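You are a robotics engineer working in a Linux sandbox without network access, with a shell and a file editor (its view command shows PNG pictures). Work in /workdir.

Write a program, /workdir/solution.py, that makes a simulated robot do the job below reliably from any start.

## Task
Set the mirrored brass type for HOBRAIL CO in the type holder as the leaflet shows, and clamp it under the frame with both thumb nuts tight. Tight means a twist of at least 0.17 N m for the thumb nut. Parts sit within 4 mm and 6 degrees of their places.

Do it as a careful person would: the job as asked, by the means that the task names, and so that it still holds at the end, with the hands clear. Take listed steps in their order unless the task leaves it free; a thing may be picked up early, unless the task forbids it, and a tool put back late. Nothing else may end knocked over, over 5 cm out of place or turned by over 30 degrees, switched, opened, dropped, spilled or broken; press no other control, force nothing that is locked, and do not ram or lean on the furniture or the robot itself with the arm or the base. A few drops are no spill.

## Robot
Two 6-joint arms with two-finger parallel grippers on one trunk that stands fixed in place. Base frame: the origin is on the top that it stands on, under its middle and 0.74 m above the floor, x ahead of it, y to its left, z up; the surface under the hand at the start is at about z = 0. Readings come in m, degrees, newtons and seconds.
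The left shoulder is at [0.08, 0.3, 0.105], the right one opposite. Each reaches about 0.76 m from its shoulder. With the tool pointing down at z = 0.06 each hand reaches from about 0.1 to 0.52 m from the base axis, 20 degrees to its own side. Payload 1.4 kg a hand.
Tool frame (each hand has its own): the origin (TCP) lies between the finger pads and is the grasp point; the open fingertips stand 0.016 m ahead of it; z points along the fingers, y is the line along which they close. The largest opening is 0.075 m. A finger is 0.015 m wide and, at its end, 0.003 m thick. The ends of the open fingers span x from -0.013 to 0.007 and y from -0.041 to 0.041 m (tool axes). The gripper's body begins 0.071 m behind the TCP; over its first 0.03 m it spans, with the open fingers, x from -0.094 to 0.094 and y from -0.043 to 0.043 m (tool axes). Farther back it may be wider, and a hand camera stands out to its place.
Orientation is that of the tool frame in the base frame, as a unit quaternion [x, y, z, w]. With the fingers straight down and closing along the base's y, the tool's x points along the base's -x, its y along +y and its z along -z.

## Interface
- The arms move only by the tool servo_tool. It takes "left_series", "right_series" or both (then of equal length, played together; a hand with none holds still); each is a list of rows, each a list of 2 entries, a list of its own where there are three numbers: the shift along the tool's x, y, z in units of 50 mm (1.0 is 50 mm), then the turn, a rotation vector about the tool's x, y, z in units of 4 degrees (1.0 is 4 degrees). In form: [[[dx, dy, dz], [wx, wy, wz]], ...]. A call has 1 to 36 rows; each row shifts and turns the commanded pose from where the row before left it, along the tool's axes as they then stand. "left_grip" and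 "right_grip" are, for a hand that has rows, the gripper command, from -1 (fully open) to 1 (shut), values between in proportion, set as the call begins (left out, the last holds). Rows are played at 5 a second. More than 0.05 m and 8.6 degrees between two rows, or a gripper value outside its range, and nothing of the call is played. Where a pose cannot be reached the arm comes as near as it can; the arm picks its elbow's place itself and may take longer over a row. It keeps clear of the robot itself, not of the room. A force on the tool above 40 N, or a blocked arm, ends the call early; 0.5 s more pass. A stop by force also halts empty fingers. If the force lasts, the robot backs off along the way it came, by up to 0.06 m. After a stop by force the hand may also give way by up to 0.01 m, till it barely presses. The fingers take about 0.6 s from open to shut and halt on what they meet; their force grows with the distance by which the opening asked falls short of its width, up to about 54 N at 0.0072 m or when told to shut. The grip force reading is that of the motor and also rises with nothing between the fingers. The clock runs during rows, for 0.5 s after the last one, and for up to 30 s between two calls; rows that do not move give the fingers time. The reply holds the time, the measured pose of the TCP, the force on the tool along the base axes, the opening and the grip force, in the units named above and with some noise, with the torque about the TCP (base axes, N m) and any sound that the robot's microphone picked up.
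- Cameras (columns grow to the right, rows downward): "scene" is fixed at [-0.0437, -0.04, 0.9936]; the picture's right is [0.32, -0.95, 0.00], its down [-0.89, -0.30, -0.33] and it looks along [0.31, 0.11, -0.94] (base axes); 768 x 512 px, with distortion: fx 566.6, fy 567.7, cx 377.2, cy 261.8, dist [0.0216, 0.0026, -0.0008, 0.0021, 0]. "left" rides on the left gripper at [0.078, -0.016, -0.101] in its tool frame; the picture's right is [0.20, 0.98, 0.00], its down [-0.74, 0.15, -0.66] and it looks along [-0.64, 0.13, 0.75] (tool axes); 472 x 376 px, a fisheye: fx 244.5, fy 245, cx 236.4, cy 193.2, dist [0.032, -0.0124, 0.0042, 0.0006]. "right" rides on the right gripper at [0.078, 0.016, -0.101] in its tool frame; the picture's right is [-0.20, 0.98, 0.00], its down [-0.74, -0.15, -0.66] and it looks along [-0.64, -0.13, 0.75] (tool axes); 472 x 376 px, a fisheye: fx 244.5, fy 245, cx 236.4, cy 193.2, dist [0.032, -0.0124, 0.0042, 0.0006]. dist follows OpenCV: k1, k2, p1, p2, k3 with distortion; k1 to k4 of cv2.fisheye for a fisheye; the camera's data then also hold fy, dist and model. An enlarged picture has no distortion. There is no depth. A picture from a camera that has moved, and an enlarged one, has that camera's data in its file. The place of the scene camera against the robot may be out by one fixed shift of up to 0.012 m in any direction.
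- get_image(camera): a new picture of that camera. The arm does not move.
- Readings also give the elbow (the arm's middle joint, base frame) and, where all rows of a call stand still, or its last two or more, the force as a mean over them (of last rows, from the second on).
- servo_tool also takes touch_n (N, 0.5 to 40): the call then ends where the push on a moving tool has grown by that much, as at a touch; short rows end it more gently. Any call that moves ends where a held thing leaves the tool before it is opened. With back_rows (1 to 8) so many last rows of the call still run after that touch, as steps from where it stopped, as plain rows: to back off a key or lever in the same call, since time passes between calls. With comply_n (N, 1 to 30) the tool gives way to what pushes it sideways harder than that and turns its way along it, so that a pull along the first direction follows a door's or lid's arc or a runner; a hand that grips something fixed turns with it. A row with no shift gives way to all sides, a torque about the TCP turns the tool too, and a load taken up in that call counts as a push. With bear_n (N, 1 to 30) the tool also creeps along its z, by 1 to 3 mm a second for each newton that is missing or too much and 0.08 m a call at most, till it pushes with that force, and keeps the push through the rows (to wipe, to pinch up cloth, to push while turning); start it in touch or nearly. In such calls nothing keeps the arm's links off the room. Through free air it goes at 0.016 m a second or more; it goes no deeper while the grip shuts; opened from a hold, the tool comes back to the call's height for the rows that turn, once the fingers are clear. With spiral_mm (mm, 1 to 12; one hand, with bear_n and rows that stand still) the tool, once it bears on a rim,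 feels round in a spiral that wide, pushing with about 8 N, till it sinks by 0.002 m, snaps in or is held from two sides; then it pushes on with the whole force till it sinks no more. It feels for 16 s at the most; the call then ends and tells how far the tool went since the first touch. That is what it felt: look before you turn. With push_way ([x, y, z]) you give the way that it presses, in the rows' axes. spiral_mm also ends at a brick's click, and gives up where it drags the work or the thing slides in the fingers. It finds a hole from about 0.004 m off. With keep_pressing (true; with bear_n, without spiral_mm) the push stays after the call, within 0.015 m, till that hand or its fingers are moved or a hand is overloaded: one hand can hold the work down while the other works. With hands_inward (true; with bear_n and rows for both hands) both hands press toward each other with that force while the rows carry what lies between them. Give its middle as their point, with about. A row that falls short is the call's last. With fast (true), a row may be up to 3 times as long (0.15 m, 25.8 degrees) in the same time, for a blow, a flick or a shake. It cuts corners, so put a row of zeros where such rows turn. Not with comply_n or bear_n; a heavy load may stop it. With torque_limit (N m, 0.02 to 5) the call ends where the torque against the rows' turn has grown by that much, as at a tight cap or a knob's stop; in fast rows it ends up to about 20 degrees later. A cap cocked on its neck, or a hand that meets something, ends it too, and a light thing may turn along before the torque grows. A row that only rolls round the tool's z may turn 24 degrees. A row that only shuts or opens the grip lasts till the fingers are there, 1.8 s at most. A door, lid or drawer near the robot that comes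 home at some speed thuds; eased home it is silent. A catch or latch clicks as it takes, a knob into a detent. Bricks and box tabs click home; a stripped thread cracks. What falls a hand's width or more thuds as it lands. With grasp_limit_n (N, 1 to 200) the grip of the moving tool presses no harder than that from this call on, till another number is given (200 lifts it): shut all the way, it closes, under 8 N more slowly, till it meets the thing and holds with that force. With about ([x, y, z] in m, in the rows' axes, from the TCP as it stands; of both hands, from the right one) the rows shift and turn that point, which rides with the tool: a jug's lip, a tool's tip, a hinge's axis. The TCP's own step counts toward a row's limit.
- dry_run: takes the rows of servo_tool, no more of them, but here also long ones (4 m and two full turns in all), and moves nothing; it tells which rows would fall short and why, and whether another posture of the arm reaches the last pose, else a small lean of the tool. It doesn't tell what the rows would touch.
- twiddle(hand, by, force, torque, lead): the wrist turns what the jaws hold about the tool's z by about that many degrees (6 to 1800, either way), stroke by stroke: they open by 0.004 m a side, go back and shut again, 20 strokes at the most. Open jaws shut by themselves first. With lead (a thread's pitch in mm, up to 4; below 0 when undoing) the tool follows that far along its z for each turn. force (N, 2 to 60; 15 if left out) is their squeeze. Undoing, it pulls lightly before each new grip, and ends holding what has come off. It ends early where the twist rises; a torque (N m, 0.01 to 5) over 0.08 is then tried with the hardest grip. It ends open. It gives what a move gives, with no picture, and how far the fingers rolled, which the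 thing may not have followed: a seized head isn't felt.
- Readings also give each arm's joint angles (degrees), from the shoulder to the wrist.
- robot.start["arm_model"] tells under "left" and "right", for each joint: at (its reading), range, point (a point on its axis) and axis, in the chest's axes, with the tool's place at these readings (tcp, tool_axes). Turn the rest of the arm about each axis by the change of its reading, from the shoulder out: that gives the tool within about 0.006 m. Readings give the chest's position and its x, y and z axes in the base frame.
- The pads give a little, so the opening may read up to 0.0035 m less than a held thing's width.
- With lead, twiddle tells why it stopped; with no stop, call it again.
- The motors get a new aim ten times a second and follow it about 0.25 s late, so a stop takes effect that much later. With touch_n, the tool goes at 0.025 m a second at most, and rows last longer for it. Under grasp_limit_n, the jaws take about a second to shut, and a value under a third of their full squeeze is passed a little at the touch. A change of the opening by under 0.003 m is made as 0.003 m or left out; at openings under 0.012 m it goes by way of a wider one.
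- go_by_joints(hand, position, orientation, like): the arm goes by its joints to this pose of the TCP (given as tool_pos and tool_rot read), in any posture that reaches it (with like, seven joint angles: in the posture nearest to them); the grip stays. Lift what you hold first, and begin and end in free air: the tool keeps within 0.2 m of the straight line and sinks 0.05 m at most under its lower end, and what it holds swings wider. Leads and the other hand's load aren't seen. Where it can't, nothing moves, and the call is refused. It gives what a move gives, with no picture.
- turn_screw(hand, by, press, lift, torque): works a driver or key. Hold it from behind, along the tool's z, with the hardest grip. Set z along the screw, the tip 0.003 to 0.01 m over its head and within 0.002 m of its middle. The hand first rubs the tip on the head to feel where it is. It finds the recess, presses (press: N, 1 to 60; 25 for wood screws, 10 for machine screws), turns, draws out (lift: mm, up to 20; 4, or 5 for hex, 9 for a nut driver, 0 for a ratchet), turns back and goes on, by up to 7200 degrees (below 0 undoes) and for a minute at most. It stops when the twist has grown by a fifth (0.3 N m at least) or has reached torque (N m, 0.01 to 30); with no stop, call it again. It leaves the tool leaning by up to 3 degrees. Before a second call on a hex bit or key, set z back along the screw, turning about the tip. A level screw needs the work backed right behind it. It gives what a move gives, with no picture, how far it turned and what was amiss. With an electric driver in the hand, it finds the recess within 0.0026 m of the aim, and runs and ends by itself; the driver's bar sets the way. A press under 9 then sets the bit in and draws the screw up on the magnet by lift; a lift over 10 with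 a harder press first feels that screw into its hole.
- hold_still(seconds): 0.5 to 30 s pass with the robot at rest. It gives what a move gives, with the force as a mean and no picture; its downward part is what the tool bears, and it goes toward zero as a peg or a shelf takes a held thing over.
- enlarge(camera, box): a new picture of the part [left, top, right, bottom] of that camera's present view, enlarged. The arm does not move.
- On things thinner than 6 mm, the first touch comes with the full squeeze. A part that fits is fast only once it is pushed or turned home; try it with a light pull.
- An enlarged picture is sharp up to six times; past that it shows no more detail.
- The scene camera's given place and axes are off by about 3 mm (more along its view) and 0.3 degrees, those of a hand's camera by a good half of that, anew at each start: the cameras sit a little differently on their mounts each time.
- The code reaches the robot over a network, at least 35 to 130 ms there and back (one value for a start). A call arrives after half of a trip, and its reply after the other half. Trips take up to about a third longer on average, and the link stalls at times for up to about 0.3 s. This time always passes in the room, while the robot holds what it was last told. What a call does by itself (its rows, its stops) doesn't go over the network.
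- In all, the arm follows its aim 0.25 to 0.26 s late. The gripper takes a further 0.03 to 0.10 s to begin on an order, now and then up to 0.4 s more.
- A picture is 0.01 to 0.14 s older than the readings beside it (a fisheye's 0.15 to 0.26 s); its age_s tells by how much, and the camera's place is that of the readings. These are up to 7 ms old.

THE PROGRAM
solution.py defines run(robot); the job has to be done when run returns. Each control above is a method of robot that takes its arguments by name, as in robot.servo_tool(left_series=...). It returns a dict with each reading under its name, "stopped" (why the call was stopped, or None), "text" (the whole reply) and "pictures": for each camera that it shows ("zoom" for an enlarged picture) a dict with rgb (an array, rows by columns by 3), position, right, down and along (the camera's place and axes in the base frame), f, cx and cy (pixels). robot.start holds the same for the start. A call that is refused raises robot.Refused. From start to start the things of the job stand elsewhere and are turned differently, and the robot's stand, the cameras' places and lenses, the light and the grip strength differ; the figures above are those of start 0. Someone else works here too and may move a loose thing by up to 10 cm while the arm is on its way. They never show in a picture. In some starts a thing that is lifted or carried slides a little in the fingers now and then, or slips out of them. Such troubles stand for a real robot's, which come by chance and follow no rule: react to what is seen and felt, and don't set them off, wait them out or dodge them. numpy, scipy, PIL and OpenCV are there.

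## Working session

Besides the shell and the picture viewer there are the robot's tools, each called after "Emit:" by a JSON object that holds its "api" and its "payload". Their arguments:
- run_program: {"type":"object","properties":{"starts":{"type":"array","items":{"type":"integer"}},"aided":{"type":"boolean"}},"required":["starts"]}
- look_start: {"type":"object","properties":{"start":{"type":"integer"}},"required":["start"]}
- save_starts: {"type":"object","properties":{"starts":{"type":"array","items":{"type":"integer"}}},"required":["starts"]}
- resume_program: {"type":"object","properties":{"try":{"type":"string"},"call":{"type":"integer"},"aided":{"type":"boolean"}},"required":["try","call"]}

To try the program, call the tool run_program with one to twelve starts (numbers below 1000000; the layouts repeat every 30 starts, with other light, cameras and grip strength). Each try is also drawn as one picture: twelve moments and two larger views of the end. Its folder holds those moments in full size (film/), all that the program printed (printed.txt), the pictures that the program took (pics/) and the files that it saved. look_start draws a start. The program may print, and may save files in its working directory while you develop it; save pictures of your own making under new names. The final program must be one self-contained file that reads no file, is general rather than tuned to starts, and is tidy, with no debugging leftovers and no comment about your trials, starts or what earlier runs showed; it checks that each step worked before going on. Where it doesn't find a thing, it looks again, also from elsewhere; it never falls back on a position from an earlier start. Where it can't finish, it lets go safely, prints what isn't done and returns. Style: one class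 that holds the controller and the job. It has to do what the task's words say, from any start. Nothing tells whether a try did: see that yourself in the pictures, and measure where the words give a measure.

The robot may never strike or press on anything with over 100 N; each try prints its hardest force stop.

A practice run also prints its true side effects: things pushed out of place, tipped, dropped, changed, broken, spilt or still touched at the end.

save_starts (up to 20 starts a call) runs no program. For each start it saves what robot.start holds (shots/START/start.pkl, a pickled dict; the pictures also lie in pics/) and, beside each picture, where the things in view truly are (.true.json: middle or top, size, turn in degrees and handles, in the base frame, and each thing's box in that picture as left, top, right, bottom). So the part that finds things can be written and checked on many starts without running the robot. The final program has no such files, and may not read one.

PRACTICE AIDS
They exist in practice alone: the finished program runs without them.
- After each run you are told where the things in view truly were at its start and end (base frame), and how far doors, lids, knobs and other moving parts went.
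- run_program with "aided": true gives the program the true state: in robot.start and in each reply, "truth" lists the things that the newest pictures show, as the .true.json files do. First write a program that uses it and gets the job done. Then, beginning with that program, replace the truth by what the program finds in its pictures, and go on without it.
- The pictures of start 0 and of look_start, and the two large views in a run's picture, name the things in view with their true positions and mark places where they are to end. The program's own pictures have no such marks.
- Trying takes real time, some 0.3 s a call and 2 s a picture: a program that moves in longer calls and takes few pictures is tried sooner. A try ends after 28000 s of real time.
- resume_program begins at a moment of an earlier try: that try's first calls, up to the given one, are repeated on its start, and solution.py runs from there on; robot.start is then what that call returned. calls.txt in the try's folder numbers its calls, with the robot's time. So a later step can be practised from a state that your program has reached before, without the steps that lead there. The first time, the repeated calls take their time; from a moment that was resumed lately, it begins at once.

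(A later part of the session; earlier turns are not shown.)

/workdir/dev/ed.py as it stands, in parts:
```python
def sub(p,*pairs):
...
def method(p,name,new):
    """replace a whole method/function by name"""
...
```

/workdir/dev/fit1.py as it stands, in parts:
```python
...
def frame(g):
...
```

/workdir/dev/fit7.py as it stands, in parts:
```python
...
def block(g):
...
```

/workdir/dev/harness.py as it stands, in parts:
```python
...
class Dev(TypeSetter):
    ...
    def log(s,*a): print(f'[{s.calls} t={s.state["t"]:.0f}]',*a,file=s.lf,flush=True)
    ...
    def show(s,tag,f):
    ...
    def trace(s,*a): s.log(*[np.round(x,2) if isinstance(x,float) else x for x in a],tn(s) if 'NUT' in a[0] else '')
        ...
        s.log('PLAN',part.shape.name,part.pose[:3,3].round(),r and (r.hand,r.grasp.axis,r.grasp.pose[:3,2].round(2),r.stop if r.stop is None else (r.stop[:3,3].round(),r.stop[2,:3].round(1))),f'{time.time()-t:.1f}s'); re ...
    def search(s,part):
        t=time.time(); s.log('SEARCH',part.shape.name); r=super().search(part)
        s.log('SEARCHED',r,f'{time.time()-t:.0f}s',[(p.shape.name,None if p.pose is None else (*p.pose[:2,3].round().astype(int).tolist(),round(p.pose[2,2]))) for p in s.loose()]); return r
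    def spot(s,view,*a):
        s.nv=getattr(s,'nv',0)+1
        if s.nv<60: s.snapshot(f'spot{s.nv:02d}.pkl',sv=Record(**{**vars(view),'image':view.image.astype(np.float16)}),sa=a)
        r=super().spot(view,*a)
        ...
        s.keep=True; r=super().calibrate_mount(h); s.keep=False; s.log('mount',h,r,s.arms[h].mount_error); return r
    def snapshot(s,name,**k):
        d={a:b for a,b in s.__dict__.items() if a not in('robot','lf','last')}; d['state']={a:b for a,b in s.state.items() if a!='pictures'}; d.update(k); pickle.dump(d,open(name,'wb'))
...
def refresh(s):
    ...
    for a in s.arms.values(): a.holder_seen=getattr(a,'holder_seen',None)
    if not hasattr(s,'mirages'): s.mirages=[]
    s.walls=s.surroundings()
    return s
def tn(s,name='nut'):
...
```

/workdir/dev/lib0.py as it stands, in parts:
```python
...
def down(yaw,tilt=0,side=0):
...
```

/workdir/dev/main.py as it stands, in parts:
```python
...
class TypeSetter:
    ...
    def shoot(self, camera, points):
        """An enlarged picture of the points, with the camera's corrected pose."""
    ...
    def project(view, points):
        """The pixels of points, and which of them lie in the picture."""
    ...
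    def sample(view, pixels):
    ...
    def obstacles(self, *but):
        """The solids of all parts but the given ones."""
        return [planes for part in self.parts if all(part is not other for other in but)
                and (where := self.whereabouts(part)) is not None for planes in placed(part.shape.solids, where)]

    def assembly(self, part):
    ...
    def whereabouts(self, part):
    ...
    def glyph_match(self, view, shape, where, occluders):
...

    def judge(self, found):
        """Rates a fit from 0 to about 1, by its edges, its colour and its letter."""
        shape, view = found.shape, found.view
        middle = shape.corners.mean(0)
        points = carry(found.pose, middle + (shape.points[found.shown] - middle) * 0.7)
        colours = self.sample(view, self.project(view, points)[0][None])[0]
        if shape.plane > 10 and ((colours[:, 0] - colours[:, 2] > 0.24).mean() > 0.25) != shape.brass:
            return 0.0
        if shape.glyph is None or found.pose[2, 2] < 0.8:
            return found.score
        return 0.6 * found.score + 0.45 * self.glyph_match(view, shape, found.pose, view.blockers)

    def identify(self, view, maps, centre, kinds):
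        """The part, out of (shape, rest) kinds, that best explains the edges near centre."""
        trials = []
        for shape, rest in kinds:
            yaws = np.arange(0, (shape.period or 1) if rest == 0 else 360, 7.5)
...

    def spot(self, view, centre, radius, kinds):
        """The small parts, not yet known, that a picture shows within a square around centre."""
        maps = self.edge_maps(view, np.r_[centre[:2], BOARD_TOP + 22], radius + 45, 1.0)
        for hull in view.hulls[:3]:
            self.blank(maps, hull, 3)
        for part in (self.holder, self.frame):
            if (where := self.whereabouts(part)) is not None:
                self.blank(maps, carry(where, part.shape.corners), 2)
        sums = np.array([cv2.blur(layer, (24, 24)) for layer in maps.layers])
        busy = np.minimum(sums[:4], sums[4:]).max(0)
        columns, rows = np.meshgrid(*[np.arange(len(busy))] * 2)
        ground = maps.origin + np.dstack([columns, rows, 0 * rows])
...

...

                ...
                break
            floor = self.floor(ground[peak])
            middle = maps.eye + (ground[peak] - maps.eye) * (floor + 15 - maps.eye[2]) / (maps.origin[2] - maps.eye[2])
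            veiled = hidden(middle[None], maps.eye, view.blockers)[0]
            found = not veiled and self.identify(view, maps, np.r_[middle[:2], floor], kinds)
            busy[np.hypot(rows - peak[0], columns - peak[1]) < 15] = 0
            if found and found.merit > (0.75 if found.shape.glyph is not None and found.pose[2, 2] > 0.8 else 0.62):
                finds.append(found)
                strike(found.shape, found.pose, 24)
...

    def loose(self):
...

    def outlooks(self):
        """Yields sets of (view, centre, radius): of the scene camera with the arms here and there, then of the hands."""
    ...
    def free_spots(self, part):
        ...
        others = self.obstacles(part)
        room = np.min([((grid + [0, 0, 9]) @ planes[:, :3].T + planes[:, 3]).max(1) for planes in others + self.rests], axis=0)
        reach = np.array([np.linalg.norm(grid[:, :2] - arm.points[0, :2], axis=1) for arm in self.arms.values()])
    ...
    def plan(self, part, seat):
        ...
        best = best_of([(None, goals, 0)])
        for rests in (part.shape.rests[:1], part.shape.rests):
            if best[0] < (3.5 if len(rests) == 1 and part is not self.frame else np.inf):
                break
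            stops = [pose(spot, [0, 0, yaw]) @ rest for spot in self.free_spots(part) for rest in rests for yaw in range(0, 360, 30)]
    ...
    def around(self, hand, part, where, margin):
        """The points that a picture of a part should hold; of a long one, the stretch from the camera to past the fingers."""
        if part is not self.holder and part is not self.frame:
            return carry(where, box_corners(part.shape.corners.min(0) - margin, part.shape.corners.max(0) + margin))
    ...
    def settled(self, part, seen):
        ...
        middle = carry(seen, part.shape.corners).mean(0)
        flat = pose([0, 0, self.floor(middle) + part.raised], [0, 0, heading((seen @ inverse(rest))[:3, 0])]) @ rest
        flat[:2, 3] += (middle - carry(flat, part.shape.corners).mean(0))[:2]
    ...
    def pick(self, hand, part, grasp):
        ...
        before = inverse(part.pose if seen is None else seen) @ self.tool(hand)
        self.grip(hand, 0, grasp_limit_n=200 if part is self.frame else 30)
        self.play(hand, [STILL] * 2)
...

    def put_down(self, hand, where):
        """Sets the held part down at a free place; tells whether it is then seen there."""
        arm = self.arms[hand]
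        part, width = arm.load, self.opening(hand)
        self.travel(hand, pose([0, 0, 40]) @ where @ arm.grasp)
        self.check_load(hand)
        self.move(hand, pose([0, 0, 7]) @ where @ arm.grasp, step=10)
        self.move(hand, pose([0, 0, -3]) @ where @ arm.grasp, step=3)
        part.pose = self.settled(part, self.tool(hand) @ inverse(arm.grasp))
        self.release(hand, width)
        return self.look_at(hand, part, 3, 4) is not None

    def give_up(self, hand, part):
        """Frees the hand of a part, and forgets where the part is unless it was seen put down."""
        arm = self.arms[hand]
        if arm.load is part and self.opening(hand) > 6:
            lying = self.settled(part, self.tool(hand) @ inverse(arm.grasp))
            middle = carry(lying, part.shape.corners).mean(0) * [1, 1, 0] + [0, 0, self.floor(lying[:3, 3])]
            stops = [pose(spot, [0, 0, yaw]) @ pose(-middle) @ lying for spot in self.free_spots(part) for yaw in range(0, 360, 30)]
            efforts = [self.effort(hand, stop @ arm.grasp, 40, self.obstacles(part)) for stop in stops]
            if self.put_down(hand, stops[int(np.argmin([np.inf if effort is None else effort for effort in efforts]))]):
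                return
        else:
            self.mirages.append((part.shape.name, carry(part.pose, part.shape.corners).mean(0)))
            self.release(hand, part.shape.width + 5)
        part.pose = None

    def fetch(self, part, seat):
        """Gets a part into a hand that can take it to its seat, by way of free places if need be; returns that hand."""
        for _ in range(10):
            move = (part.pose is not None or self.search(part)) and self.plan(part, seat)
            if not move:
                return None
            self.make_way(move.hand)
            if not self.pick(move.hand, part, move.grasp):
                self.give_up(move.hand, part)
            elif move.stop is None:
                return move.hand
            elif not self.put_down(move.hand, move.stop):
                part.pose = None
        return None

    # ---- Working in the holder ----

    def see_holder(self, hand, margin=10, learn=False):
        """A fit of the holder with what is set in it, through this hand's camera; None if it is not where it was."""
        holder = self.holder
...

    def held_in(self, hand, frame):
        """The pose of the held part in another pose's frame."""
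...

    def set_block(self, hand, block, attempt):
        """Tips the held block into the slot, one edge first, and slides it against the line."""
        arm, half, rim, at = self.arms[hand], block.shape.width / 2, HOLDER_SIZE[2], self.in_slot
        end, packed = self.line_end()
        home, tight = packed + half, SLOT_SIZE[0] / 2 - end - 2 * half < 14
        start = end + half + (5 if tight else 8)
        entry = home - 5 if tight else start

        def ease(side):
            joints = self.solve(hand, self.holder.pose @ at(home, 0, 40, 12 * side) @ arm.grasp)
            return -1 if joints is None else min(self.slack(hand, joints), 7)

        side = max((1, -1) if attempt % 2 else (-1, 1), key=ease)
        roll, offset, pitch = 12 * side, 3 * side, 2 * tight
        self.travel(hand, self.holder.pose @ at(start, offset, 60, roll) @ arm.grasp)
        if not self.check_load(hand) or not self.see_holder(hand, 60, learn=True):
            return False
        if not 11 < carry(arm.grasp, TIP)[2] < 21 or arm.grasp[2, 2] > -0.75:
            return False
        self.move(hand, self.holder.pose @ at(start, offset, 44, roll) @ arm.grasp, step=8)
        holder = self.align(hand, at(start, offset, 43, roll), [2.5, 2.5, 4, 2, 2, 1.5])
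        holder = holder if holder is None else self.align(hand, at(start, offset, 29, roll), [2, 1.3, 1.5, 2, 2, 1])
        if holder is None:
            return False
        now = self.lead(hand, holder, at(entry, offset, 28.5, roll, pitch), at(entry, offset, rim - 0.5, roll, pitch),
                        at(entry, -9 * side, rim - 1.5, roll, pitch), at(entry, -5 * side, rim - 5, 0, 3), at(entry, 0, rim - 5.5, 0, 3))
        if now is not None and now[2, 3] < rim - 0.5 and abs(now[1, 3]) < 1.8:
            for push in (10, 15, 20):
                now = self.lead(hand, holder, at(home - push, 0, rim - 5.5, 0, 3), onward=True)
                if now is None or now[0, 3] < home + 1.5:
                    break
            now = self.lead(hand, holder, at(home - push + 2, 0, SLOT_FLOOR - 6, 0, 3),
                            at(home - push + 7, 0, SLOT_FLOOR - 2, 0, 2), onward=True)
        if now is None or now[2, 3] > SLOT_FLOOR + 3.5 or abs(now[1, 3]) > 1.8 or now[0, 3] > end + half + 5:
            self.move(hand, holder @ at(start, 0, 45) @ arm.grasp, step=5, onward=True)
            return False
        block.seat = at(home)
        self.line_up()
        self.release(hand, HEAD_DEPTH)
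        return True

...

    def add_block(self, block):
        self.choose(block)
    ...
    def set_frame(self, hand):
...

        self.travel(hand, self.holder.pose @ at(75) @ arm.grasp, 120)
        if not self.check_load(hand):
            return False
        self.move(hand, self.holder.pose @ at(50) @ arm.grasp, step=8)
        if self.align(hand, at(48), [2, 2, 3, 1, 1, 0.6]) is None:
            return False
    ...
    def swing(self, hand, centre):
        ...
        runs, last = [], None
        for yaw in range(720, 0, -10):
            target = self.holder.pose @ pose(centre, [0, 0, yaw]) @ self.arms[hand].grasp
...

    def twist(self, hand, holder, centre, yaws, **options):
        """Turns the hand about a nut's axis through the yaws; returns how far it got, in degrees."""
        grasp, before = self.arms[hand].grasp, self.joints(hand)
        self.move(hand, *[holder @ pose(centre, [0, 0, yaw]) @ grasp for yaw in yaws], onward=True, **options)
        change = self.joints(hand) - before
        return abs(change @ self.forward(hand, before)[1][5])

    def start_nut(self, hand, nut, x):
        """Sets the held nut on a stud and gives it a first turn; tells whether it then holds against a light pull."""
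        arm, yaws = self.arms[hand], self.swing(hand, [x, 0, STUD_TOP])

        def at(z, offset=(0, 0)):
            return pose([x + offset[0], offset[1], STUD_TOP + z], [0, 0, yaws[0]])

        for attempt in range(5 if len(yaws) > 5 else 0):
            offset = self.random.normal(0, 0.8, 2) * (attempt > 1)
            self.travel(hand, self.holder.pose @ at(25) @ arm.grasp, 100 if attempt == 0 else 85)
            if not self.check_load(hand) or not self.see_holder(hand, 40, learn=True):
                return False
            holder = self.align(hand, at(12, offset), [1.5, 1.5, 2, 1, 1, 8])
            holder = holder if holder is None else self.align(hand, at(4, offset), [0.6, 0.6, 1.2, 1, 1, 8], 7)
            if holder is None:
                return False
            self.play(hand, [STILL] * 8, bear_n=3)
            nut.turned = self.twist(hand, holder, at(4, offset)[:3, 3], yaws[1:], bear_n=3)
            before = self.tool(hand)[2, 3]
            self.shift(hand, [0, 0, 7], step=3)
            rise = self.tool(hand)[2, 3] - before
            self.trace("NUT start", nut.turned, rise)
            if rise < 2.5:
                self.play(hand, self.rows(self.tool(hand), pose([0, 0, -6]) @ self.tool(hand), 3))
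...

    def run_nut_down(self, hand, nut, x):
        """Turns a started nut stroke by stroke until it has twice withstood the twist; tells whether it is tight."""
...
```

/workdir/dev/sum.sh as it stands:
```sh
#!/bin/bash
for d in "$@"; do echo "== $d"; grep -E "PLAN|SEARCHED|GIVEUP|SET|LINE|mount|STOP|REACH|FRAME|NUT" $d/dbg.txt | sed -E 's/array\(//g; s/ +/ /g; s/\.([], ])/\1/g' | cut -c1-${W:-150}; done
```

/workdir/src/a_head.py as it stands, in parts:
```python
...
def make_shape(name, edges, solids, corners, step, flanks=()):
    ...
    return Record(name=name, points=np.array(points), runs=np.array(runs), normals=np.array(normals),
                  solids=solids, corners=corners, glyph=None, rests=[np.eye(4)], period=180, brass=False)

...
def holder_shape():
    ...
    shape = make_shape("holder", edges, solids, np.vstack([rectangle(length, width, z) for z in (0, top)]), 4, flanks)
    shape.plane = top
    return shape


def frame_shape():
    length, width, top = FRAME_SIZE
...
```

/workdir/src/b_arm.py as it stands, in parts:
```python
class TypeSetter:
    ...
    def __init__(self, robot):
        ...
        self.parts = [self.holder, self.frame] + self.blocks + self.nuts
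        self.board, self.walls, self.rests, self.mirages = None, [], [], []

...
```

```bash
cd /workdir && python3 - <<'E'
import sys; sys.path.insert(0,'dev')
from ed import *
D='src/d_find.py'
method(D,'floor','''
    def floors(self, point):
        """The heights that the surface at a point may have: the board's, the table's or, at the edge, either."""
        outside = (abs(carry(inverse(self.board), point)[:2]) - np.array(BOARD_SIZE) / 2).max()
        return [BOARD_TOP] * int(outside < 12) + [0.0] * int(outside > -6)
''')
method(D,'judge','''
    def judge(self, found):
        """Rates a fit from 0 to about 1, by its edges, its colour and its letter."""
        shape, view, merit = found.shape, found.view, found.score
        middle = shape.corners.mean(0)
        points = carry(found.pose, middle + (shape.points[found.shown] - middle) * 0.7)
        colours = self.sample(view, self.project(view, points)[0][None])[0]
        golden = (colours[:, 0] - colours[:, 2] > 0.3).mean()
        if shape.glyph is not None and found.pose[2, 2] > 0.8:
            merit = 0.6 * merit + 0.45 * self.glyph_match(view, shape, found.pose, view.blockers)
        # Steel may mirror the wooden table, so a golden tint counts only a little against it.
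        return merit - (max(0, 0.6 - golden) if shape.brass else 0.15 * golden)
''')
sub(D,('def identify(self, view, maps, centre, kinds):\n        """The part, out of (shape, rest) kinds, that best explains the edges near centre."""\n        trials = []\n        for shape, rest in kinds:',
 'def identify(self, view, maps, centres, kinds):\n        """The part, out of (shape, rest) kinds, that best explains the edges near one of the centres."""\n        trials = []\n        for centre, (shape, rest) in itertools.product(centres, kinds):'),
('''            floor = self.floor(ground[peak])
            middle = maps.eye + (ground[peak] - maps.eye) * (floor + 15 - maps.eye[2]) / (maps.origin[2] - maps.eye[2])
            veiled = hidden(middle[None], maps.eye, view.blockers)[0]
            found = not veiled and self.identify(view, maps, np.r_[middle[:2], floor], kinds)
''','''            ray = (ground[peak] - maps.eye) / (maps.origin[2] - maps.eye[2])
            middles = [(maps.eye + ray * (floor + 15 - maps.eye[2]), floor) for floor in (BOARD_TOP, 0.0)]
            centres = [np.r_[middle[:2], floor] for middle, floor in middles
                       if floor in self.floors(middle) and not hidden(middle[None], maps.eye, view.blockers)[0]]
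            found = self.identify(view, maps, centres, kinds)
'''),
('''            if found and found.merit > (0.75 if found.shape.glyph is not None and found.pose[2, 2] > 0.8 else 0.62):
''','''            if found and found.merit > (0.56 if view.camera == "scene" else 0.72):
'''),
('''                self.blank(maps, carry(where, part.shape.corners), 2)
''','''                self.blank(maps, carry(where, part.shape.corners), 2)
        for corners in self.rests:
            self.blank(maps, corners, 2)
'''),
('''        """The small parts, not yet known, that a picture shows within a square around centre."""
''','''        """The small parts, not yet known, that a picture shows within a square around centre."""
        if view is None or not kinds:
            return []
'''))
method(D,'outlooks','''
    def kinds(self, lying):
        """The (shape, rest) pairs to look for: all loose parts upright, or the missing ones in any other way."""
        shapes = {part.shape.name: part.shape for part in self.loose() if part.pose is None or not lying}
        return [(shape, rest) for shape in shapes.values()
                for rest in (range(1, len(shape.rests) - 2 * (shape.period == 180)) if lying else [0])]

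    def clues(self):
        """Yields places worth a close look: where the scene camera shows something new, and then every place."""
        unseen, views, tried = self.tiles(30, 70), [], []

        def fresh(finds):
            places = [(found.merit < 0.68, carry(found.pose, found.shape.corners).mean(0)) for found in finds]
            for _, place in sorted(places, key=lambda entry: (entry[0], entry[1][1])):
                known = [carry(part.pose, part.shape.corners).mean(0) for part in self.loose() if part.pose is not None]
                if all(np.linalg.norm((place - other)[:2]) > 22 for other in known + tried):
                    tried.append(place)
                    yield place

        for _ in range(3):
            shown = self.unveil(unseen + [0, 0, 12])
            views = [(self.shoot("scene", centre + box_corners((-115, -115, 0), (115, 115, 20))), centre, 108)
                     for centre in self.tiles(200, 70) if (abs(unseen[shown] - centre).max(1) < 100).any()]
            yield from fresh([found for view in views for found in self.spot(*view, self.kinds(False))])
            if sum(part.pose is None for part in self.loose()) < 3:
                yield from fresh([found for view in views for found in self.spot(*view, self.kinds(True))])
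            unseen = unseen[~shown]
            if not len(unseen):
                break
        yield from sorted(self.tiles(130, 70), key=lambda centre: centre[1])

    def inspect(self, centre):
        """Takes a close look at a place with the nearer hand that can, and notes the parts that show there."""
        centre = np.r_[centre[:2], BOARD_TOP]
        for hand in sorted(HANDS, key=lambda hand: -centre[1] * self.arms[hand].side):
            target = self.nearest(hand, self.vantages(hand, centre, (120,), 12))
            if target is not None and self.arms[hand].load is None:
                self.make_way(hand)
                self.grip(hand, 75)
                self.travel(hand, target, 120)
                return self.take_stock(hand, centre, 75)

    def take_stock(self, hand, centre, radius):
        """Gives the places of the new parts that this hand's camera shows around centre to parts of their kinds."""
        view = self.shoot(hand, centre + box_corners((-radius - 10, -radius - 10, 0), (radius + 10, radius + 10, 25)))
        for lying in (False, True):
            for found in sorted(self.spot(view, centre, radius, self.kinds(lying)), key=lambda found: -found.merit):
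                twins = sorted((part for part in self.loose() if part.shape is found.shape), key=lambda part: part.pose is not None)
                if twins[0].pose is None or (len(twins) == 1 and not lying and found.merit > 0.85):
                    twins[0].pose = self.settled(twins[0], found.pose)
''')
method(D,'search','''
    def search(self, *parts):
        """Looks for small parts until all are known; tells whether they are."""
        for place in self.clues():
            self.inspect(place)
            if all(part.pose is not None for part in parts):
                return True
        return False
''')
method(D,'assign','')
sub('src/b_arm.py',("self.board, self.walls, self.rests, self.mirages = None, [], [], []","self.board, self.walls, self.rests = None, [], []"))
sub('src/c_vision.py',('''        """The solids of all parts but the given ones."""
        return [planes for part in self.parts if all(part is not other for other in but)
                and (where := self.whereabouts(part)) is not None for planes in placed(part.shape.solids, where)]
''','''        """The solids of all parts but the given ones."""
        return [planes for part in self.parts if all(part is not other for other in but)
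                and (where := self.whereabouts(part)) is not None for planes in placed(part.shape.solids, where)]
'''))
P='src/e_plan.py'
sub(P,('for planes in others + self.rests]','for planes in others + [solid(rest) for rest in self.rests]]'),
('''        flat = pose([0, 0, self.floor(middle) + part.raised],''','''        floor = min(self.floors(middle), key=lambda floor: abs(floor + rest[2, 3] - seen[2, 3]))
        flat = pose([0, 0, floor + part.raised],'''),
("grasp_limit_n=200 if part is self.frame else 30","grasp_limit_n=30 if part.shape.small else 200"),
("if part is not self.holder and part is not self.frame:","if part.shape.small:"))
method(P,'put_down','''
    def put_down(self, hand, where):
        """Sets the held part down at a free place and looks how it then lies."""
        arm = self.arms[hand]
        part, width = arm.load, self.opening(hand)
        self.travel(hand, pose([0, 0, 40]) @ where @ arm.grasp)
        if self.check_load(hand) or self.opening(hand) > 6:
            self.move(hand, pose([0, 0, 7]) @ where @ arm.grasp, step=10)
            self.move(hand, pose([0, 0, -3]) @ where @ arm.grasp, step=3)
        part.pose = self.settled(part, self.tool(hand) @ inverse(arm.grasp))
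        self.release(hand, width)
        if part.shape.small:
            middle, part.pose = carry(part.pose, part.shape.corners).mean(0) * [1, 1, 0] + [0, 0, BOARD_TOP], None
            self.take_stock(hand, middle, 25)
        elif self.look_at(hand, part, 3, 2) is None:
            self.find_long(part)
''')
method(P,'give_up','''
    def give_up(self, hand, part):
        """Frees the hand of a part, and forgets where the part is unless it is seen put down."""
        arm = self.arms[hand]
        if arm.load is not part or self.opening(hand) < 6:
            self.release(hand, part.shape.width + 5)
            part.pose = None
            return
        lying = self.settled(part, self.tool(hand) @ inverse(arm.grasp))
        corners = carry(lying, part.shape.corners)
        level = pose(-np.r_[corners.mean(0)[:2], corners[:, 2].min()]) @ lying
        stops = [pose(spot, [0, 0, yaw]) @ level for spot in self.free_spots(part) for yaw in range(0, 360, 30)]
        if part is self.frame:
            stops = [self.frame_home @ pose(turn=[0, 0, yaw]) for yaw in (0, 180)]
            part.raised = self.frame_home[2, 3] - BOARD_TOP
        efforts = [self.effort(hand, stop @ arm.grasp, self.opening(hand) + 14, self.obstacles(part)) for stop in stops]
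        self.put_down(hand, stops[int(np.argmin([np.inf if effort is None else effort for effort in efforts]))])
''')
method(P,'fetch','''
    def fetch(self, part, seat):
        """Gets a part into a hand that can take it to its seat, by way of free places if need be; returns that hand."""
        for _ in range(10):
            if part.pose is None and not (self.search(part) if part.shape.small else self.find_long(part)):
                return None
            move = self.plan(part, seat)
            if move is None:
                part.pose = None
                continue
            self.make_way(move.hand)
            if not self.pick(move.hand, part, move.grasp):
                self.give_up(move.hand, part)
            elif move.stop is None:
                return move.hand
            else:
                self.put_down(move.hand, move.stop)
        return None
''')
sub(P,('''        for rests in (part.shape.rests[:1], part.shape.rests):
            if best[0] < (3.5 if len(rests) == 1 and part is not self.frame else np.inf):
''','''        for rests in (part.shape.rests[:1], part.shape.rests) if part.shape.small else ():
            if best[0] < (3.5 if len(rests) == 1 else np.inf):
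'''))
sub('src/a_head.py',('period=180, brass=False)','period=180, brass=False,\n                  small=np.ptp(corners[:, 0]) < 50)'),
('''    shape.plane = top
    return shape


def frame_shape''','''    shape.width, shape.plane, shape.grasps = width, top, grasp_choices([(1, width, [0, 0, 7])])
    return shape


def frame_shape'''))
J='src/f_job.py'
sub(J,('''    def held_in(self''','''    def approach(self, hand, goal, margin):
        """Carries the held part to a pose in the holder's frame; tells whether the part and the holder then show."""
        arm = self.arms[hand]
        for _ in range(2):
            self.travel(hand, self.holder.pose @ goal @ arm.grasp, 100 if arm.load.shape.small else 115)
            if not self.check_load(hand):
                return False
            if self.see_holder(hand, margin, learn=arm.load.shape.small):
                return True
            if not self.find_long(self.holder):
                return False
            self.make_way(hand)
        return False

    def held_in(self'''))
method(J,'set_block','''
    def set_block(self, hand, block, attempt):
        """Tips the held block into the slot, one edge first, and slides it against the line."""
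        arm, half, rim, at = self.arms[hand], block.shape.width / 2, HOLDER_SIZE[2], self.in_slot
        end, packed = self.line_end()
        home, tight = packed + half, SLOT_SIZE[0] / 2 - end - 2 * half < 14
        start = end + half + (5 if tight else 8)
        entry = home - 5 if tight else start

        def ease(side):
            target = self.holder.pose @ at(home, 0, rim, 12 * side) @ arm.grasp
            joints = self.solve(hand, target)
            return -99 if joints is None else min(self.slack(hand, joints), self.base_room(hand, target) + 7, 7)

        side = max((1, -1) if attempt % 2 else (-1, 1), key=ease)
        roll, offset, pitch = 12 * side, 3 * side, 2 * tight
        if not self.approach(hand, at(start, offset, 60, roll), 60):
            return False
        if not 11 < carry(arm.grasp, TIP)[2] < 21 or arm.grasp[2, 2] > -0.75:
            return False
        self.move(hand, self.holder.pose @ at(start, offset, 44, roll) @ arm.grasp, step=8)
        holder = self.align(hand, at(start, offset, 43, roll), [2.5, 2.5, 4, 2, 2, 1.5])
        holder = holder if holder is None else self.align(hand, at(start, offset, 29, roll), [2, 1.3, 1.5, 2, 2, 1])
        if holder is None:
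            return False
        low = rim - 1
        now = self.lead(hand, holder, at(entry, offset, 28.5, roll, pitch), at(entry, offset, low, roll, pitch))
        while now is not None and now[2, 3] > rim + 0.3 and low > rim - 6:
            low -= 2.5
            now = self.lead(hand, holder, at(entry, offset, low, roll, pitch), onward=True)
        now = self.lead(hand, holder, at(entry, -9 * side, low - 0.5, roll, pitch), at(entry, -5 * side, low - 4, 0, 3),
                        at(entry, 0, low - 4.5, 0, 3), onward=True)
        if now is not None and now[2, 3] < rim - 0.5 and abs(now[1, 3]) < 1.8:
            for push in (10, 15, 20):
                now = self.lead(hand, holder, at(home - push, 0, rim - 5.5, 0, 3), onward=True)
                if now is None or now[0, 3] < home + 1.5:
                    break
            now = self.lead(hand, holder, at(home - push + 2, 0, SLOT_FLOOR - 6, 0, 3),
                            at(home - push + 7, 0, SLOT_FLOOR - 2, 0, 2), onward=True)
            if now is not None and now[2, 3] > SLOT_FLOOR + 2.5:
                now = self.lead(hand, holder, *[at(home - push + 7, 0, SLOT_FLOOR - 2, 0, 1)] * 6, onward=True, bear_n=5)
        if now is None or now[2, 3] > SLOT_FLOOR + 4 or abs(now[1, 3]) > 1.8 or now[0, 3] > end + half + 5:
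            self.move(hand, holder @ at(start, 0, 45) @ arm.grasp, step=5, onward=True)
            return False
        block.seat = at(home)
        self.line_up()
        self.release(hand, HEAD_DEPTH)
        return True
''')
sub(J,('''        self.travel(hand, self.holder.pose @ at(75) @ arm.grasp, 120)
        if not self.check_load(hand):
            return False
        self.move(hand, self.holder.pose @ at(50) @ arm.grasp, step=8)
        if self.align''','''        if not self.approach(hand, at(62), 10) or self.align'''))
method(J,'prepare','')
method(J,'add_block','')
method(J,'choose','')
N='src/g_nuts.py'
sub(N,('range(720, 0, -10)','np.arange(720, 0, -7.5)'))
method(N,'start_nut','''
    def start_nut(self, hand, nut, x):
        """Sets the held nut on a stud and gives it a first turn; tells whether it then holds against a light pull."""
        yaws = self.swing(hand, [x, 0, STUD_TOP])
        for attempt in range(5 if len(yaws) > 6 else 0):
            centre = np.r_[self.random.normal([x, 0], 0.8 * (attempt > 1)), STUD_TOP + 4]
            goal = pose(centre, [0, 0, yaws[0]])
            if not self.approach(hand, pose([0, 0, 20]) @ goal, 40):
                return False
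            holder = self.align(hand, pose([0, 0, 8]) @ goal, [2, 2, 3, 1, 1, 8])
            holder = holder if holder is None else self.align(hand, goal, [0.7, 0.7, 1.3, 1, 1, 8], 7)
            if holder is None:
                return False
            self.play(hand, [STILL] * 8, bear_n=3)
            nut.turned = self.twist(hand, holder, centre, yaws, bear_n=3)
            before = self.tool(hand)[2, 3]
            self.shift(hand, [0, 0, 10], step=3)
            self.trace("NUT start", nut.turned, self.tool(hand)[2, 3] - before)
            if self.tool(hand)[2, 3] - before < 2.5 and self.opening(hand) > 6:
                self.shift(hand, [0, 0, -7], step=3)
                return True
        return False
''')
method(N,'twist','''
    def twist(self, hand, holder, centre, yaws, **options):
        """Turns the hand about a nut's axis from the first yaw through the others; returns how far it got."""
        arm, before = self.arms[hand], self.joints(hand)
        first, *targets = [holder @ pose(centre, [0, 0, yaw]) @ arm.grasp for yaw in yaws]
        arm.aim = self.forward(hand, self.closest(hand, first, 2.5))[0]
        self.move(hand, *targets, onward=True, **options)
        return abs((self.joints(hand) - before) @ self.forward(hand, before)[1][5])
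''')
method(N,'run_nut_down','''
    def tighten(self, hand, nut, x):
        """Runs a started nut down stroke by stroke, then twists it until it has twice withstood the torque."""
        arm, snug, held, torque = self.arms[hand], False, 0, 0.28
        arm.load, arm.grasp = None, nut.shape.grasps[0].pose
        for _ in range(45):
            nut.seat = pose([x, 0, max(FRAME_TOP, STUD_TOP - 0.5 - nut.turned / 360 * PITCH)])
            centre = nut.seat[:3, 3] + [0, 0, 1]
            self.grip(hand, nut.shape.width + 16)
            yaws = self.swing(hand, centre)
            if not yaws:
                return False
            here = int(np.argmin(abs(wrapped(np.array(yaws) - heading(self.held_in(hand, self.holder.pose)[:3, 0])))))
            first = min(here, len(yaws) // 3) if snug else 0
            self.move(hand, *[self.holder.pose @ pose(centre, [0, 0, yaw]) @ arm.grasp for yaw in yaws[first:here + 1][::-1]])
            holder = self.align(hand, pose(centre, [0, 0, yaws[first]]), [2, 2, 1.6, 2, 2, 10])
            if holder is None:
                return False
            if snug:
                reply = self.call("twiddle", hand=hand, by=60, force=60, torque=torque)
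                held = held + 1 if "torque" in (reply["stopped"] or "") else 0
                self.trace("NUT twiddle", torque, held, [l for l in reply["text"].split("\\n") if "rolled" in l or "strokes" in l])
                if held == 2:
                    return True
                torque = max(0.21, torque - 0.02 * (held == 0))
                continue
            self.grip(hand, 0, grasp_limit_n=40)
            if abs(self.opening(hand) + 1 - nut.shape.width) < 2.5:
                nut.turned += self.twist(hand, holder, centre, yaws[first:], torque_limit=0.12)
                snug = nut.turned > (1700 if self.state["stopped"] else 2600)
                self.trace("NUT stroke", nut.turned, snug)
        return False
''')
open('src/h_run.py','w').write('''
    # ---- The job ----

    def prepare(self):
        """Finds the board, the holder and the frame, calibrates both arms on them and finds the small parts."""
        if not self.find_board():
            return False
        self.walls = self.surroundings()
        if not self.find_long(self.holder) or not self.find_long(self.frame):
            return False
        self.frame_home = self.frame.pose
        self.rests = [carry(self.frame.pose, box_corners((x - 12, -37, -self.frame.raised), (x + 12, 37, 0.1))) for x in (-80, 80)]
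        for hand in HANDS:
            self.make_way(hand)
            self.travel(hand, pointing_down([280, 250 * self.arms[hand].side, 120], 0), 120)
            self.calibrate_mount(hand)
            self.grip(hand, 30)
            self.calibrate_arm(hand)
        self.search(*self.loose())
        return True

    def draw_holder(self):
        """Moves the holder a little way out if it stands too close to an arm's base to work in."""
        holder, obstacles = self.holder, self.obstacles(self.holder) + [solid(rest) for rest in self.rests]
        rim = np.vstack([np.linspace(*edge, 25) for edge in outline(rectangle(*HOLDER_SIZE[:2], 5))])

        def cramp(where):
            points = carry(where, [[x, 0, 0] for x in np.linspace(-STUD_X, STUD_X, 9)])
            return max(0, 165 - min(np.linalg.norm((points - arm.points[0])[:, :2], axis=1).min() for arm in self.arms.values()))

        if cramp(holder.pose) < 15:
            return
        steps = [np.array([x, y, 0, 0, 0, yaw]) for x in range(0, 36, 5) for y in range(-30, 31, 10) for yaw in range(-18, 19, 3)]
        steps = [step for step in steps if np.hypot(*step[:2]) <= 35 and clearance(carry(nudged(holder.pose, step), rim), obstacles) > 14]
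        steps.sort(key=lambda step: cramp(nudged(holder.pose, step)) + 0.1 * np.linalg.norm(step))
        here = self.holds(holder, holder.pose)
        for goal in [nudged(holder.pose, step) for step in steps[:10]]:
            there = self.holds(holder, goal)
            shared = [key for key in here if key in there]
            if shared and cramp(goal) < cramp(holder.pose) - 10:
                hand, number = min(shared, key=lambda key: here[key] + there[key])
                self.make_way(hand)
                if self.pick(hand, holder, holder.shape.grasps[number]) or self.arms[hand].load is holder:
                    self.put_down(hand, goal)
                else:
                    self.release(hand, holder.shape.width + 5)
                return

    def choose(self, part, place):
        """Of like loose parts, lets this one be the one that lies nearest to a place."""
        twins = [other for other in self.loose() if other.shape is part.shape]
        poses = sorted((other.pose for other in twins), key=lambda where: np.inf if where is None else np.linalg.norm(where[:3, 3] - place))
        for other, where in zip(twins, poses):
            other.pose = where

    def add_block(self, block):
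        self.choose(block, carry(self.holder.pose, [self.line_end()[0] - 100, 0, 0]))
        for attempt in range(4):
            hand = self.fetch(block, self.in_slot(self.line_end()[0] + block.shape.width / 2 + 2, 0, SLOT_FLOOR + 4))
            if hand is None:
                return False
            if self.set_block(hand, block, attempt) or (self.opening(hand) > 6 and self.set_block(hand, block, attempt + 1)):
                self.move(hand, pose([0, 0, 40]) @ self.tool(hand), **{hand + "_grip": -1})
                self.measure_line(hand)
                return True
            self.give_up(hand, block)
        return False

    def add_frame(self):
        for _ in range(3):
            hand = self.fetch(self.frame, pose([0, 0, HOLDER_SIZE[2] + 4]))
            if hand is None:
                return False
            if self.set_frame(hand):
                return True
            self.give_up(hand, self.frame)
        return False

    def add_nut(self, nut, x):
        self.choose(nut, carry(self.holder.pose, [3 * x, 0, 0]))
        for _ in range(3):
            hand = self.fetch(nut, pose([x, 0, STUD_TOP]))
            if hand is None:
                return False
            if self.start_nut(hand, nut, x):
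                tight = self.tighten(hand, nut, x)
                self.release(hand, nut.shape.width + 6)
                return tight
            self.give_up(hand, nut)
        return False

    def work(self):
        """Does the steps in their order; returns the names of those that are not done."""
        steps = [("finding the holder and the frame", self.prepare, ())]
        steps += [(f"block {block.shape.name.replace('_', 'spacer')}", self.add_block, (block,)) for block in self.blocks]
        steps += [("frame", self.add_frame, ())]
        steps += [(f"{side} nut", self.add_nut, (nut, x)) for side, nut, x in zip(("right", "left"), self.nuts, (-STUD_X, STUD_X))]
        for number, (_, step, arguments) in enumerate(steps):
            if not step(*arguments):
                return [name for name, _, _ in steps[number:]]
        return []

    def withdraw(self):
        """Puts down whatever is held and takes both hands clear."""
        for hand, arm in self.arms.items():
            if arm.load is not None:
                self.give_up(hand, arm.load)
        for hand in sorted(HANDS, key=lambda hand: abs(self.tool(hand)[1, 3])):
            self.park(hand)


def run(robot):
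    setter = TypeSetter(robot)
    undone = setter.work()
    setter.withdraw()
    print("Not done: " + ", ".join(undone) if undone else "The type is set and clamped.")
''')
sub('src/h_run.py',('''        self.search(*self.loose())
''','''        self.search(*self.loose())
        self.draw_holder()
'''))
sub('src/b_arm.py',("self.board, self.walls, self.rests = None, [], []","self.board, self.frame_home, self.walls, self.rests = None, None, [], []"))
sub('dev/harness.py',('''    def search(s,part):
        t=time.time(); s.log('SEARCH',part.shape.name); r=super().search(part)''','''    def search(s,*parts):
        t=time.time(); s.log('SEARCH',[p.shape.name for p in parts]); r=super().search(*parts)'''),
('''        if s.nv<60: s.snap''','''        if view is not None and s.nv<90: s.snap'''),
('''    def snapshot(s''','''    def add_block(s,b):
        s.snapshot(f'snap{s.calls}.pkl'); return super().add_block(b)
    def add_frame(s):
        s.snapshot(f'snap{s.calls}.pkl'); r=super().add_frame(); s.log('FRAME',r); return r
    def add_nut(s,*a):
        s.snapshot(f'snap{s.calls}.pkl'); r=super().add_nut(*a); s.log('NUT',r,tn(s)); return r
    def draw_holder(s):
        s.snapshot(f'snap{s.calls}.pkl'); a=s.holder.pose; super().draw_holder(); s.log('DRAW',difference(s.holder.pose,a))
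    def inspect(s,c):
        s.log('  inspect',c.round()); return super().inspect(c)
    def find_long(s,p):
        r=super().find_long(p); s.log('LONG',p.shape.name,r,r and p.pose[:3,3].round()); return r
    def snapshot(s'''),
("    if not hasattr(s,'mirages'): s.mirages=[]\n",""))
E
sed -i 's/PLAN|SEARCHED/PLAN|DRAW|LONG|SEARCHED/' dev/sum.sh
dev/build.sh; cat > dev/full.py <<'E'
import sys; sys.path.insert(0,'/workdir/dev')
from harness import *
def run(robot):
    s=Dev(robot); t=time.time()
    undone=s.work(); s.withdraw(); s.log('END',undone,f'{time.time()-t:.0f}s'); print(undone)
E
cp dev/full.py solution.py; python3 -c "
import sys; sys.path.insert(0,'dev')
import main"; python3 -m pyflakes dev/main.py 2>&1 | head
```

```text
python3.13: No module named pyflakes
```

Emit:
{"api": "run_program", "payload": {"starts": [0,12], "aided": true}}

```text
start 0: the program crashed; ended at 306 s after 177 calls; force stops 0; side effects: none; picture: runs/025_start0/film.png
truly, at the start (base frame, m): type holder middle [0.192, 0.244, 0.03], turned 107.0 degrees; letter h block middle [0.193, -0.185, 0.024], turned -17.0 degrees; letter o block middle [0.322, 0.369, 0.024], turned -70.0 degrees; letter b block middle [0.385, -0.223, 0.024], turned -55.0 degrees; letter r block middle [0.383, 0.391, 0.024], turned 51.0 degrees; letter a block middle [0.29, 0.28, 0.024], turned -90.0 degrees; letter i block middle [0.302, 0.118, 0.024], turned -47.0 degrees; letter l block middle [0.425, -0.069, 0.024], turned -108.0 degrees; spacer block middle [0.29, 0.335, 0.024], turned -90.0 degrees; letter c block middle [0.282, -0.284, 0.024], turned 66.0 degrees; letter o block middle [0.431, 0.247, 0.024], turned 80.0 degrees; clamp frame middle [0.38, 0.09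, 0.024], turned -90.0 degrees; thumb nut middle [0.431, 0.177, 0.02], turned -98.0 degrees; thumb nut middle [0.333, -0.109, 0.02], turned -6.0 degrees; type board middle [0.345, 0.09, 0.01], turned -90.0 degrees; blue t-shirt middle [0.282, -0.519, 0.032], its own corners (two of the hem, then the upper outer ends) [[0.361, -0.515, 0.001], [0.289, -0.523, 0.001], [0.233, -0.421, 0.001], [0.337, -0.596, 0.001]], the middle of its top edge [0.198, -0.497, 0.005], 20% lying open
truly, at the end (base frame, m): type holder middle [0.192, 0.244, 0.03], turned 107.0 degrees; letter h block middle [0.193, -0.185, 0.024], turned -17.0 degrees; letter o block middle [0.322, 0.369, 0.024], turned -70.0 degrees; letter b block middle [0.385, -0.223, 0.024], turned -55.0 degrees; letter r block middle [0.383, 0.391, 0.024], turned 51.0 degrees; letter a block middle [0.29, 0.28, 0.024], turned -90.0 degrees; letter i block middle [0.302, 0.118, 0.024], turned -47.0 degrees; letter l block middle [0.425, -0.069, 0.024], turned -108.0 degrees; spacer block middle [0.29, 0.335, 0.024], turned -90.0 degrees; letter c block middle [0.282, -0.284, 0.024], turned 66.0 degrees; letter o block middle [0.431, 0.247, 0.024], turned 80.0 degrees; clamp frame middle [0.38, 0.09, 0.024], turned -90.0 degrees; thumb nut middle [0.431, 0.177, 0.02], turned -98.0 degrees; thumb nut middle [0.333, -0.109, 0.02], turned -6.0 degrees; blue t-shirt middle [0.282, -0.519, 0.032], its own corners (two of the hem, then the upper outer ends) [[0.361, -0.515, 0.001], [0.289, -0.523, 0.001], [0.233, -0.421, 0.001], [0.337, -0.596, 0.001]], the middle of its top edge [0.198, -0.497, 0.005], 20% lying open; type board middle [0.345, 0.09, 0.01], turned -90.0 degrees
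Traceback (most recent call last):
  File "solution.py", line 5, in run
    undone=s.work(); s.withdraw(); s.log('END',undone,f'{time.time()-t:.0f}s'); print(undone)
  File "/workdir/dev/main.py", line 1637, in work
    if not step(*arguments):
           ~~~~^^^^^^^^^^^^
  File "/workdir/dev/main.py", line 1557, in prepare
    self.draw_holder()
    ~~~~~~~~~~~~~~~~^^
  File "/workdir/dev/harness.py", line 101, in draw_holder
    s.snapshot(f'snap{s.calls}.pkl'); a=s.holder.pose; super().draw_holder(); s.log('DRAW',difference(s.holder.pose,a))
                                                       ~~~~~~~~~~~~~~~~~~~^^
  File "/workdir/dev/main.py", line 1574, in draw_holder
    here = self.holds(holder, holder.pose)
  File "/workdir/dev/main.py", line 1105, in holds
    if target[2, 2] < -0.6 and abs(target[2, 1]) < 0.16 and (grasp.final or not final):
                                                             ^^^^^^^^^^^
AttributeError: 'types.SimpleNamespace' object has no attribute 'final'

start 12: the program ran to its end; ended at 1999 s after 1172 calls; force stops 0; side effects: none; picture: runs/025_start12/film.png
truly, at the start (base frame, m): type holder middle [0.275, 0.09, 0.03], turned -90.0 degrees; letter h block middle [0.194, -0.162, 0.024], turned -19.0 degrees; letter o block middle [0.273, 0.469, 0.024], turned 47.0 degrees; letter b block middle [0.477, -0.189, 0.024], turned -15.0 degrees; letter r block middle [0.431, 0.335, 0.024], turned 157.0 degrees; letter a block middle [0.255, 0.328, 0.024], turned -170.0 degrees; letter i block middle [0.492, 0.068, 0.024], turned 92.0 degrees; letter l block middle [0.438, -0.022, 0.024], turned 166.0 degrees; spacer block middle [0.182, 0.337, 0.024], turned -57.0 degrees; letter c block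 middle [0.196, -0.217, 0.024], turned -101.0 degrees; letter o block middle [0.477, 0.124, 0.024], turned 23.0 degrees; clamp frame middle [0.38, 0.09, 0.024], turned -90.0 degrees; thumb nut middle [0.464, 0.294, 0.02], turned -176.0 degrees; thumb nut middle [0.423, -0.071, 0.02], turned 84.0 degrees; type board middle [0.345, 0.09, 0.01], turned -90.0 degrees; blue t-shirt middle [0.282, -0.519, 0.032], its own corners (two of the hem, then the upper outer ends) [[0.361, -0.515, 0.001], [0.289, -0.523, 0.001], [0.233, -0.421, 0.001], [0.337, -0.596, 0.001]], the middle of its top edge [0.198, -0.497, 0.005], 20% lying open
truly, at the end (base frame, m): type holder middle [0.275, 0.089, 0.03], turned -90.0 degrees; letter o block middle [0.275, 0.166, 0.036], turned -90.0 degrees; letter b block middle [0.275, 0.049, 0.036], turned -90.0 degrees; letter r block middle [0.275, 0.065, 0.036], turned -90.0 degrees; letter a block middle [0.275, 0.084, 0.036], turned -90.0 degrees; letter i block middle [0.275, 0.101, 0.036], turned 90.0 degrees; letter l block middle [0.275, 0.114, 0.036], turned -90.0 degrees; spacer block middle [0.275, 0.128, 0.036], turned 90.0 degrees; letter c block middle [0.275, 0.144, 0.036], turned -90.0 degrees; letter o block middle [0.275, 0.031, 0.036], turned -90.0 degrees; clamp frame middle [0.275, 0.089, 0.038], turned -90.0 degrees; thumb nut middle [0.464, 0.294, 0.02], turned -176.0 degrees; blue t-shirt middle [0.282, -0.519, 0.032], its own corners (two of the hem, then the upper outer ends) [[0.361, -0.515, 0.001], [0.289, -0.523, 0.001], [0.233, -0.421, 0.001], [0.337, -0.596, 0.001]], the middle of its top edge [0.198, -0.497, 0.005], 20% lying open
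['left nut']
```

```bash
cd /workdir; ls; ls runs | tail -8; wc -l src/*.py; cat dev/sum.sh; grep -n -E "NUT|FRAME" runs/025_start12/dbg.txt | cut -c1-220 | tail -50
```

```text
dev
pics
runs
shots
solution.py
src
start0
019_start1
020_start1
021_start0
022_start1
023_start1
024_start1
025_start0
025_start12
  324 src/a_head.py
  188 src/b_arm.py
  281 src/c_vision.py
  286 src/d_find.py
  217 src/e_plan.py
  164 src/f_job.py
   77 src/g_nuts.py
  117 src/h_run.py
 1654 total
#!/bin/bash
for d in "$@"; do echo "== $d"; grep -E "PLAN|DRAW|LONG|SEARCHED|GIVEUP|SET|LINE|mount|STOP|REACH|FRAME|NUT" $d/dbg.txt | sed -E 's/array\(//g; s/ +/ /g; s/\.([], ])/\1/g' | cut -c1-${W:-150}; done
782:[897 t=1191] FRAME True
815:[934 t=1250] NUT start 231.8 3.34 [([-111.0, -2.0, 39.5], 82.0, 0)]
829:[947 t=1276] NUT start 231.48 0.39 [([-115.0, 0.0, 35.5], 78.0, 0)]
832:[955 t=1297] NUT stroke 470.73 False [([-115.0, 0.0, 34.5], -162.0, 0)]
834:[960 t=1316] NUT stroke 710.09 False [([-115.0, 0.0, 33.5], -44.0, 0)]
837:[967 t=1336] NUT stroke 949.47 False [([-115.0, 0.0, 33.5], 74.0, 0)]
840:[974 t=1356] NUT stroke 1188.76 False [([-115.0, 0.0, 32.5], -168.0, 0)]
842:[979 t=1375] NUT stroke 1427.9 False [([-115.0, 0.0, 31.5], -50.0, 0)]
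844:[984 t=1394] NUT stroke 1667.05 False [([-115.0, 0.0, 31.5], 69.0, 0)]
847:[991 t=1414] NUT stroke 1906.28 False [([-115.0, 0.0, 30.5], -171.0, 0)]
850:[996 t=1430] NUT stroke 2043.77 True [([-114.0, 0.0, 29.5], 50.0, 0)]
854:[1002 t=1448] NUT twiddle 0.28 1 ['fingers rolled: 7.0', 'strokes: 2'] [([-114.0, 0.0, 29.5], 31.0, 0)]
858:[1008 t=1466] NUT twiddle 0.28 2 ['fingers rolled: 14.0', 'strokes: 2'] [([-114.0, 0.0, 29.5], 30.0, 0)]
859:[1010 t=1468] NUT True [([-114.0, 0.0, 29.5], 30.0, 0)]
915:[1171 t=1964] NUT False [([-114.0, 0.0, 29.5], 30.0, 0)]
```

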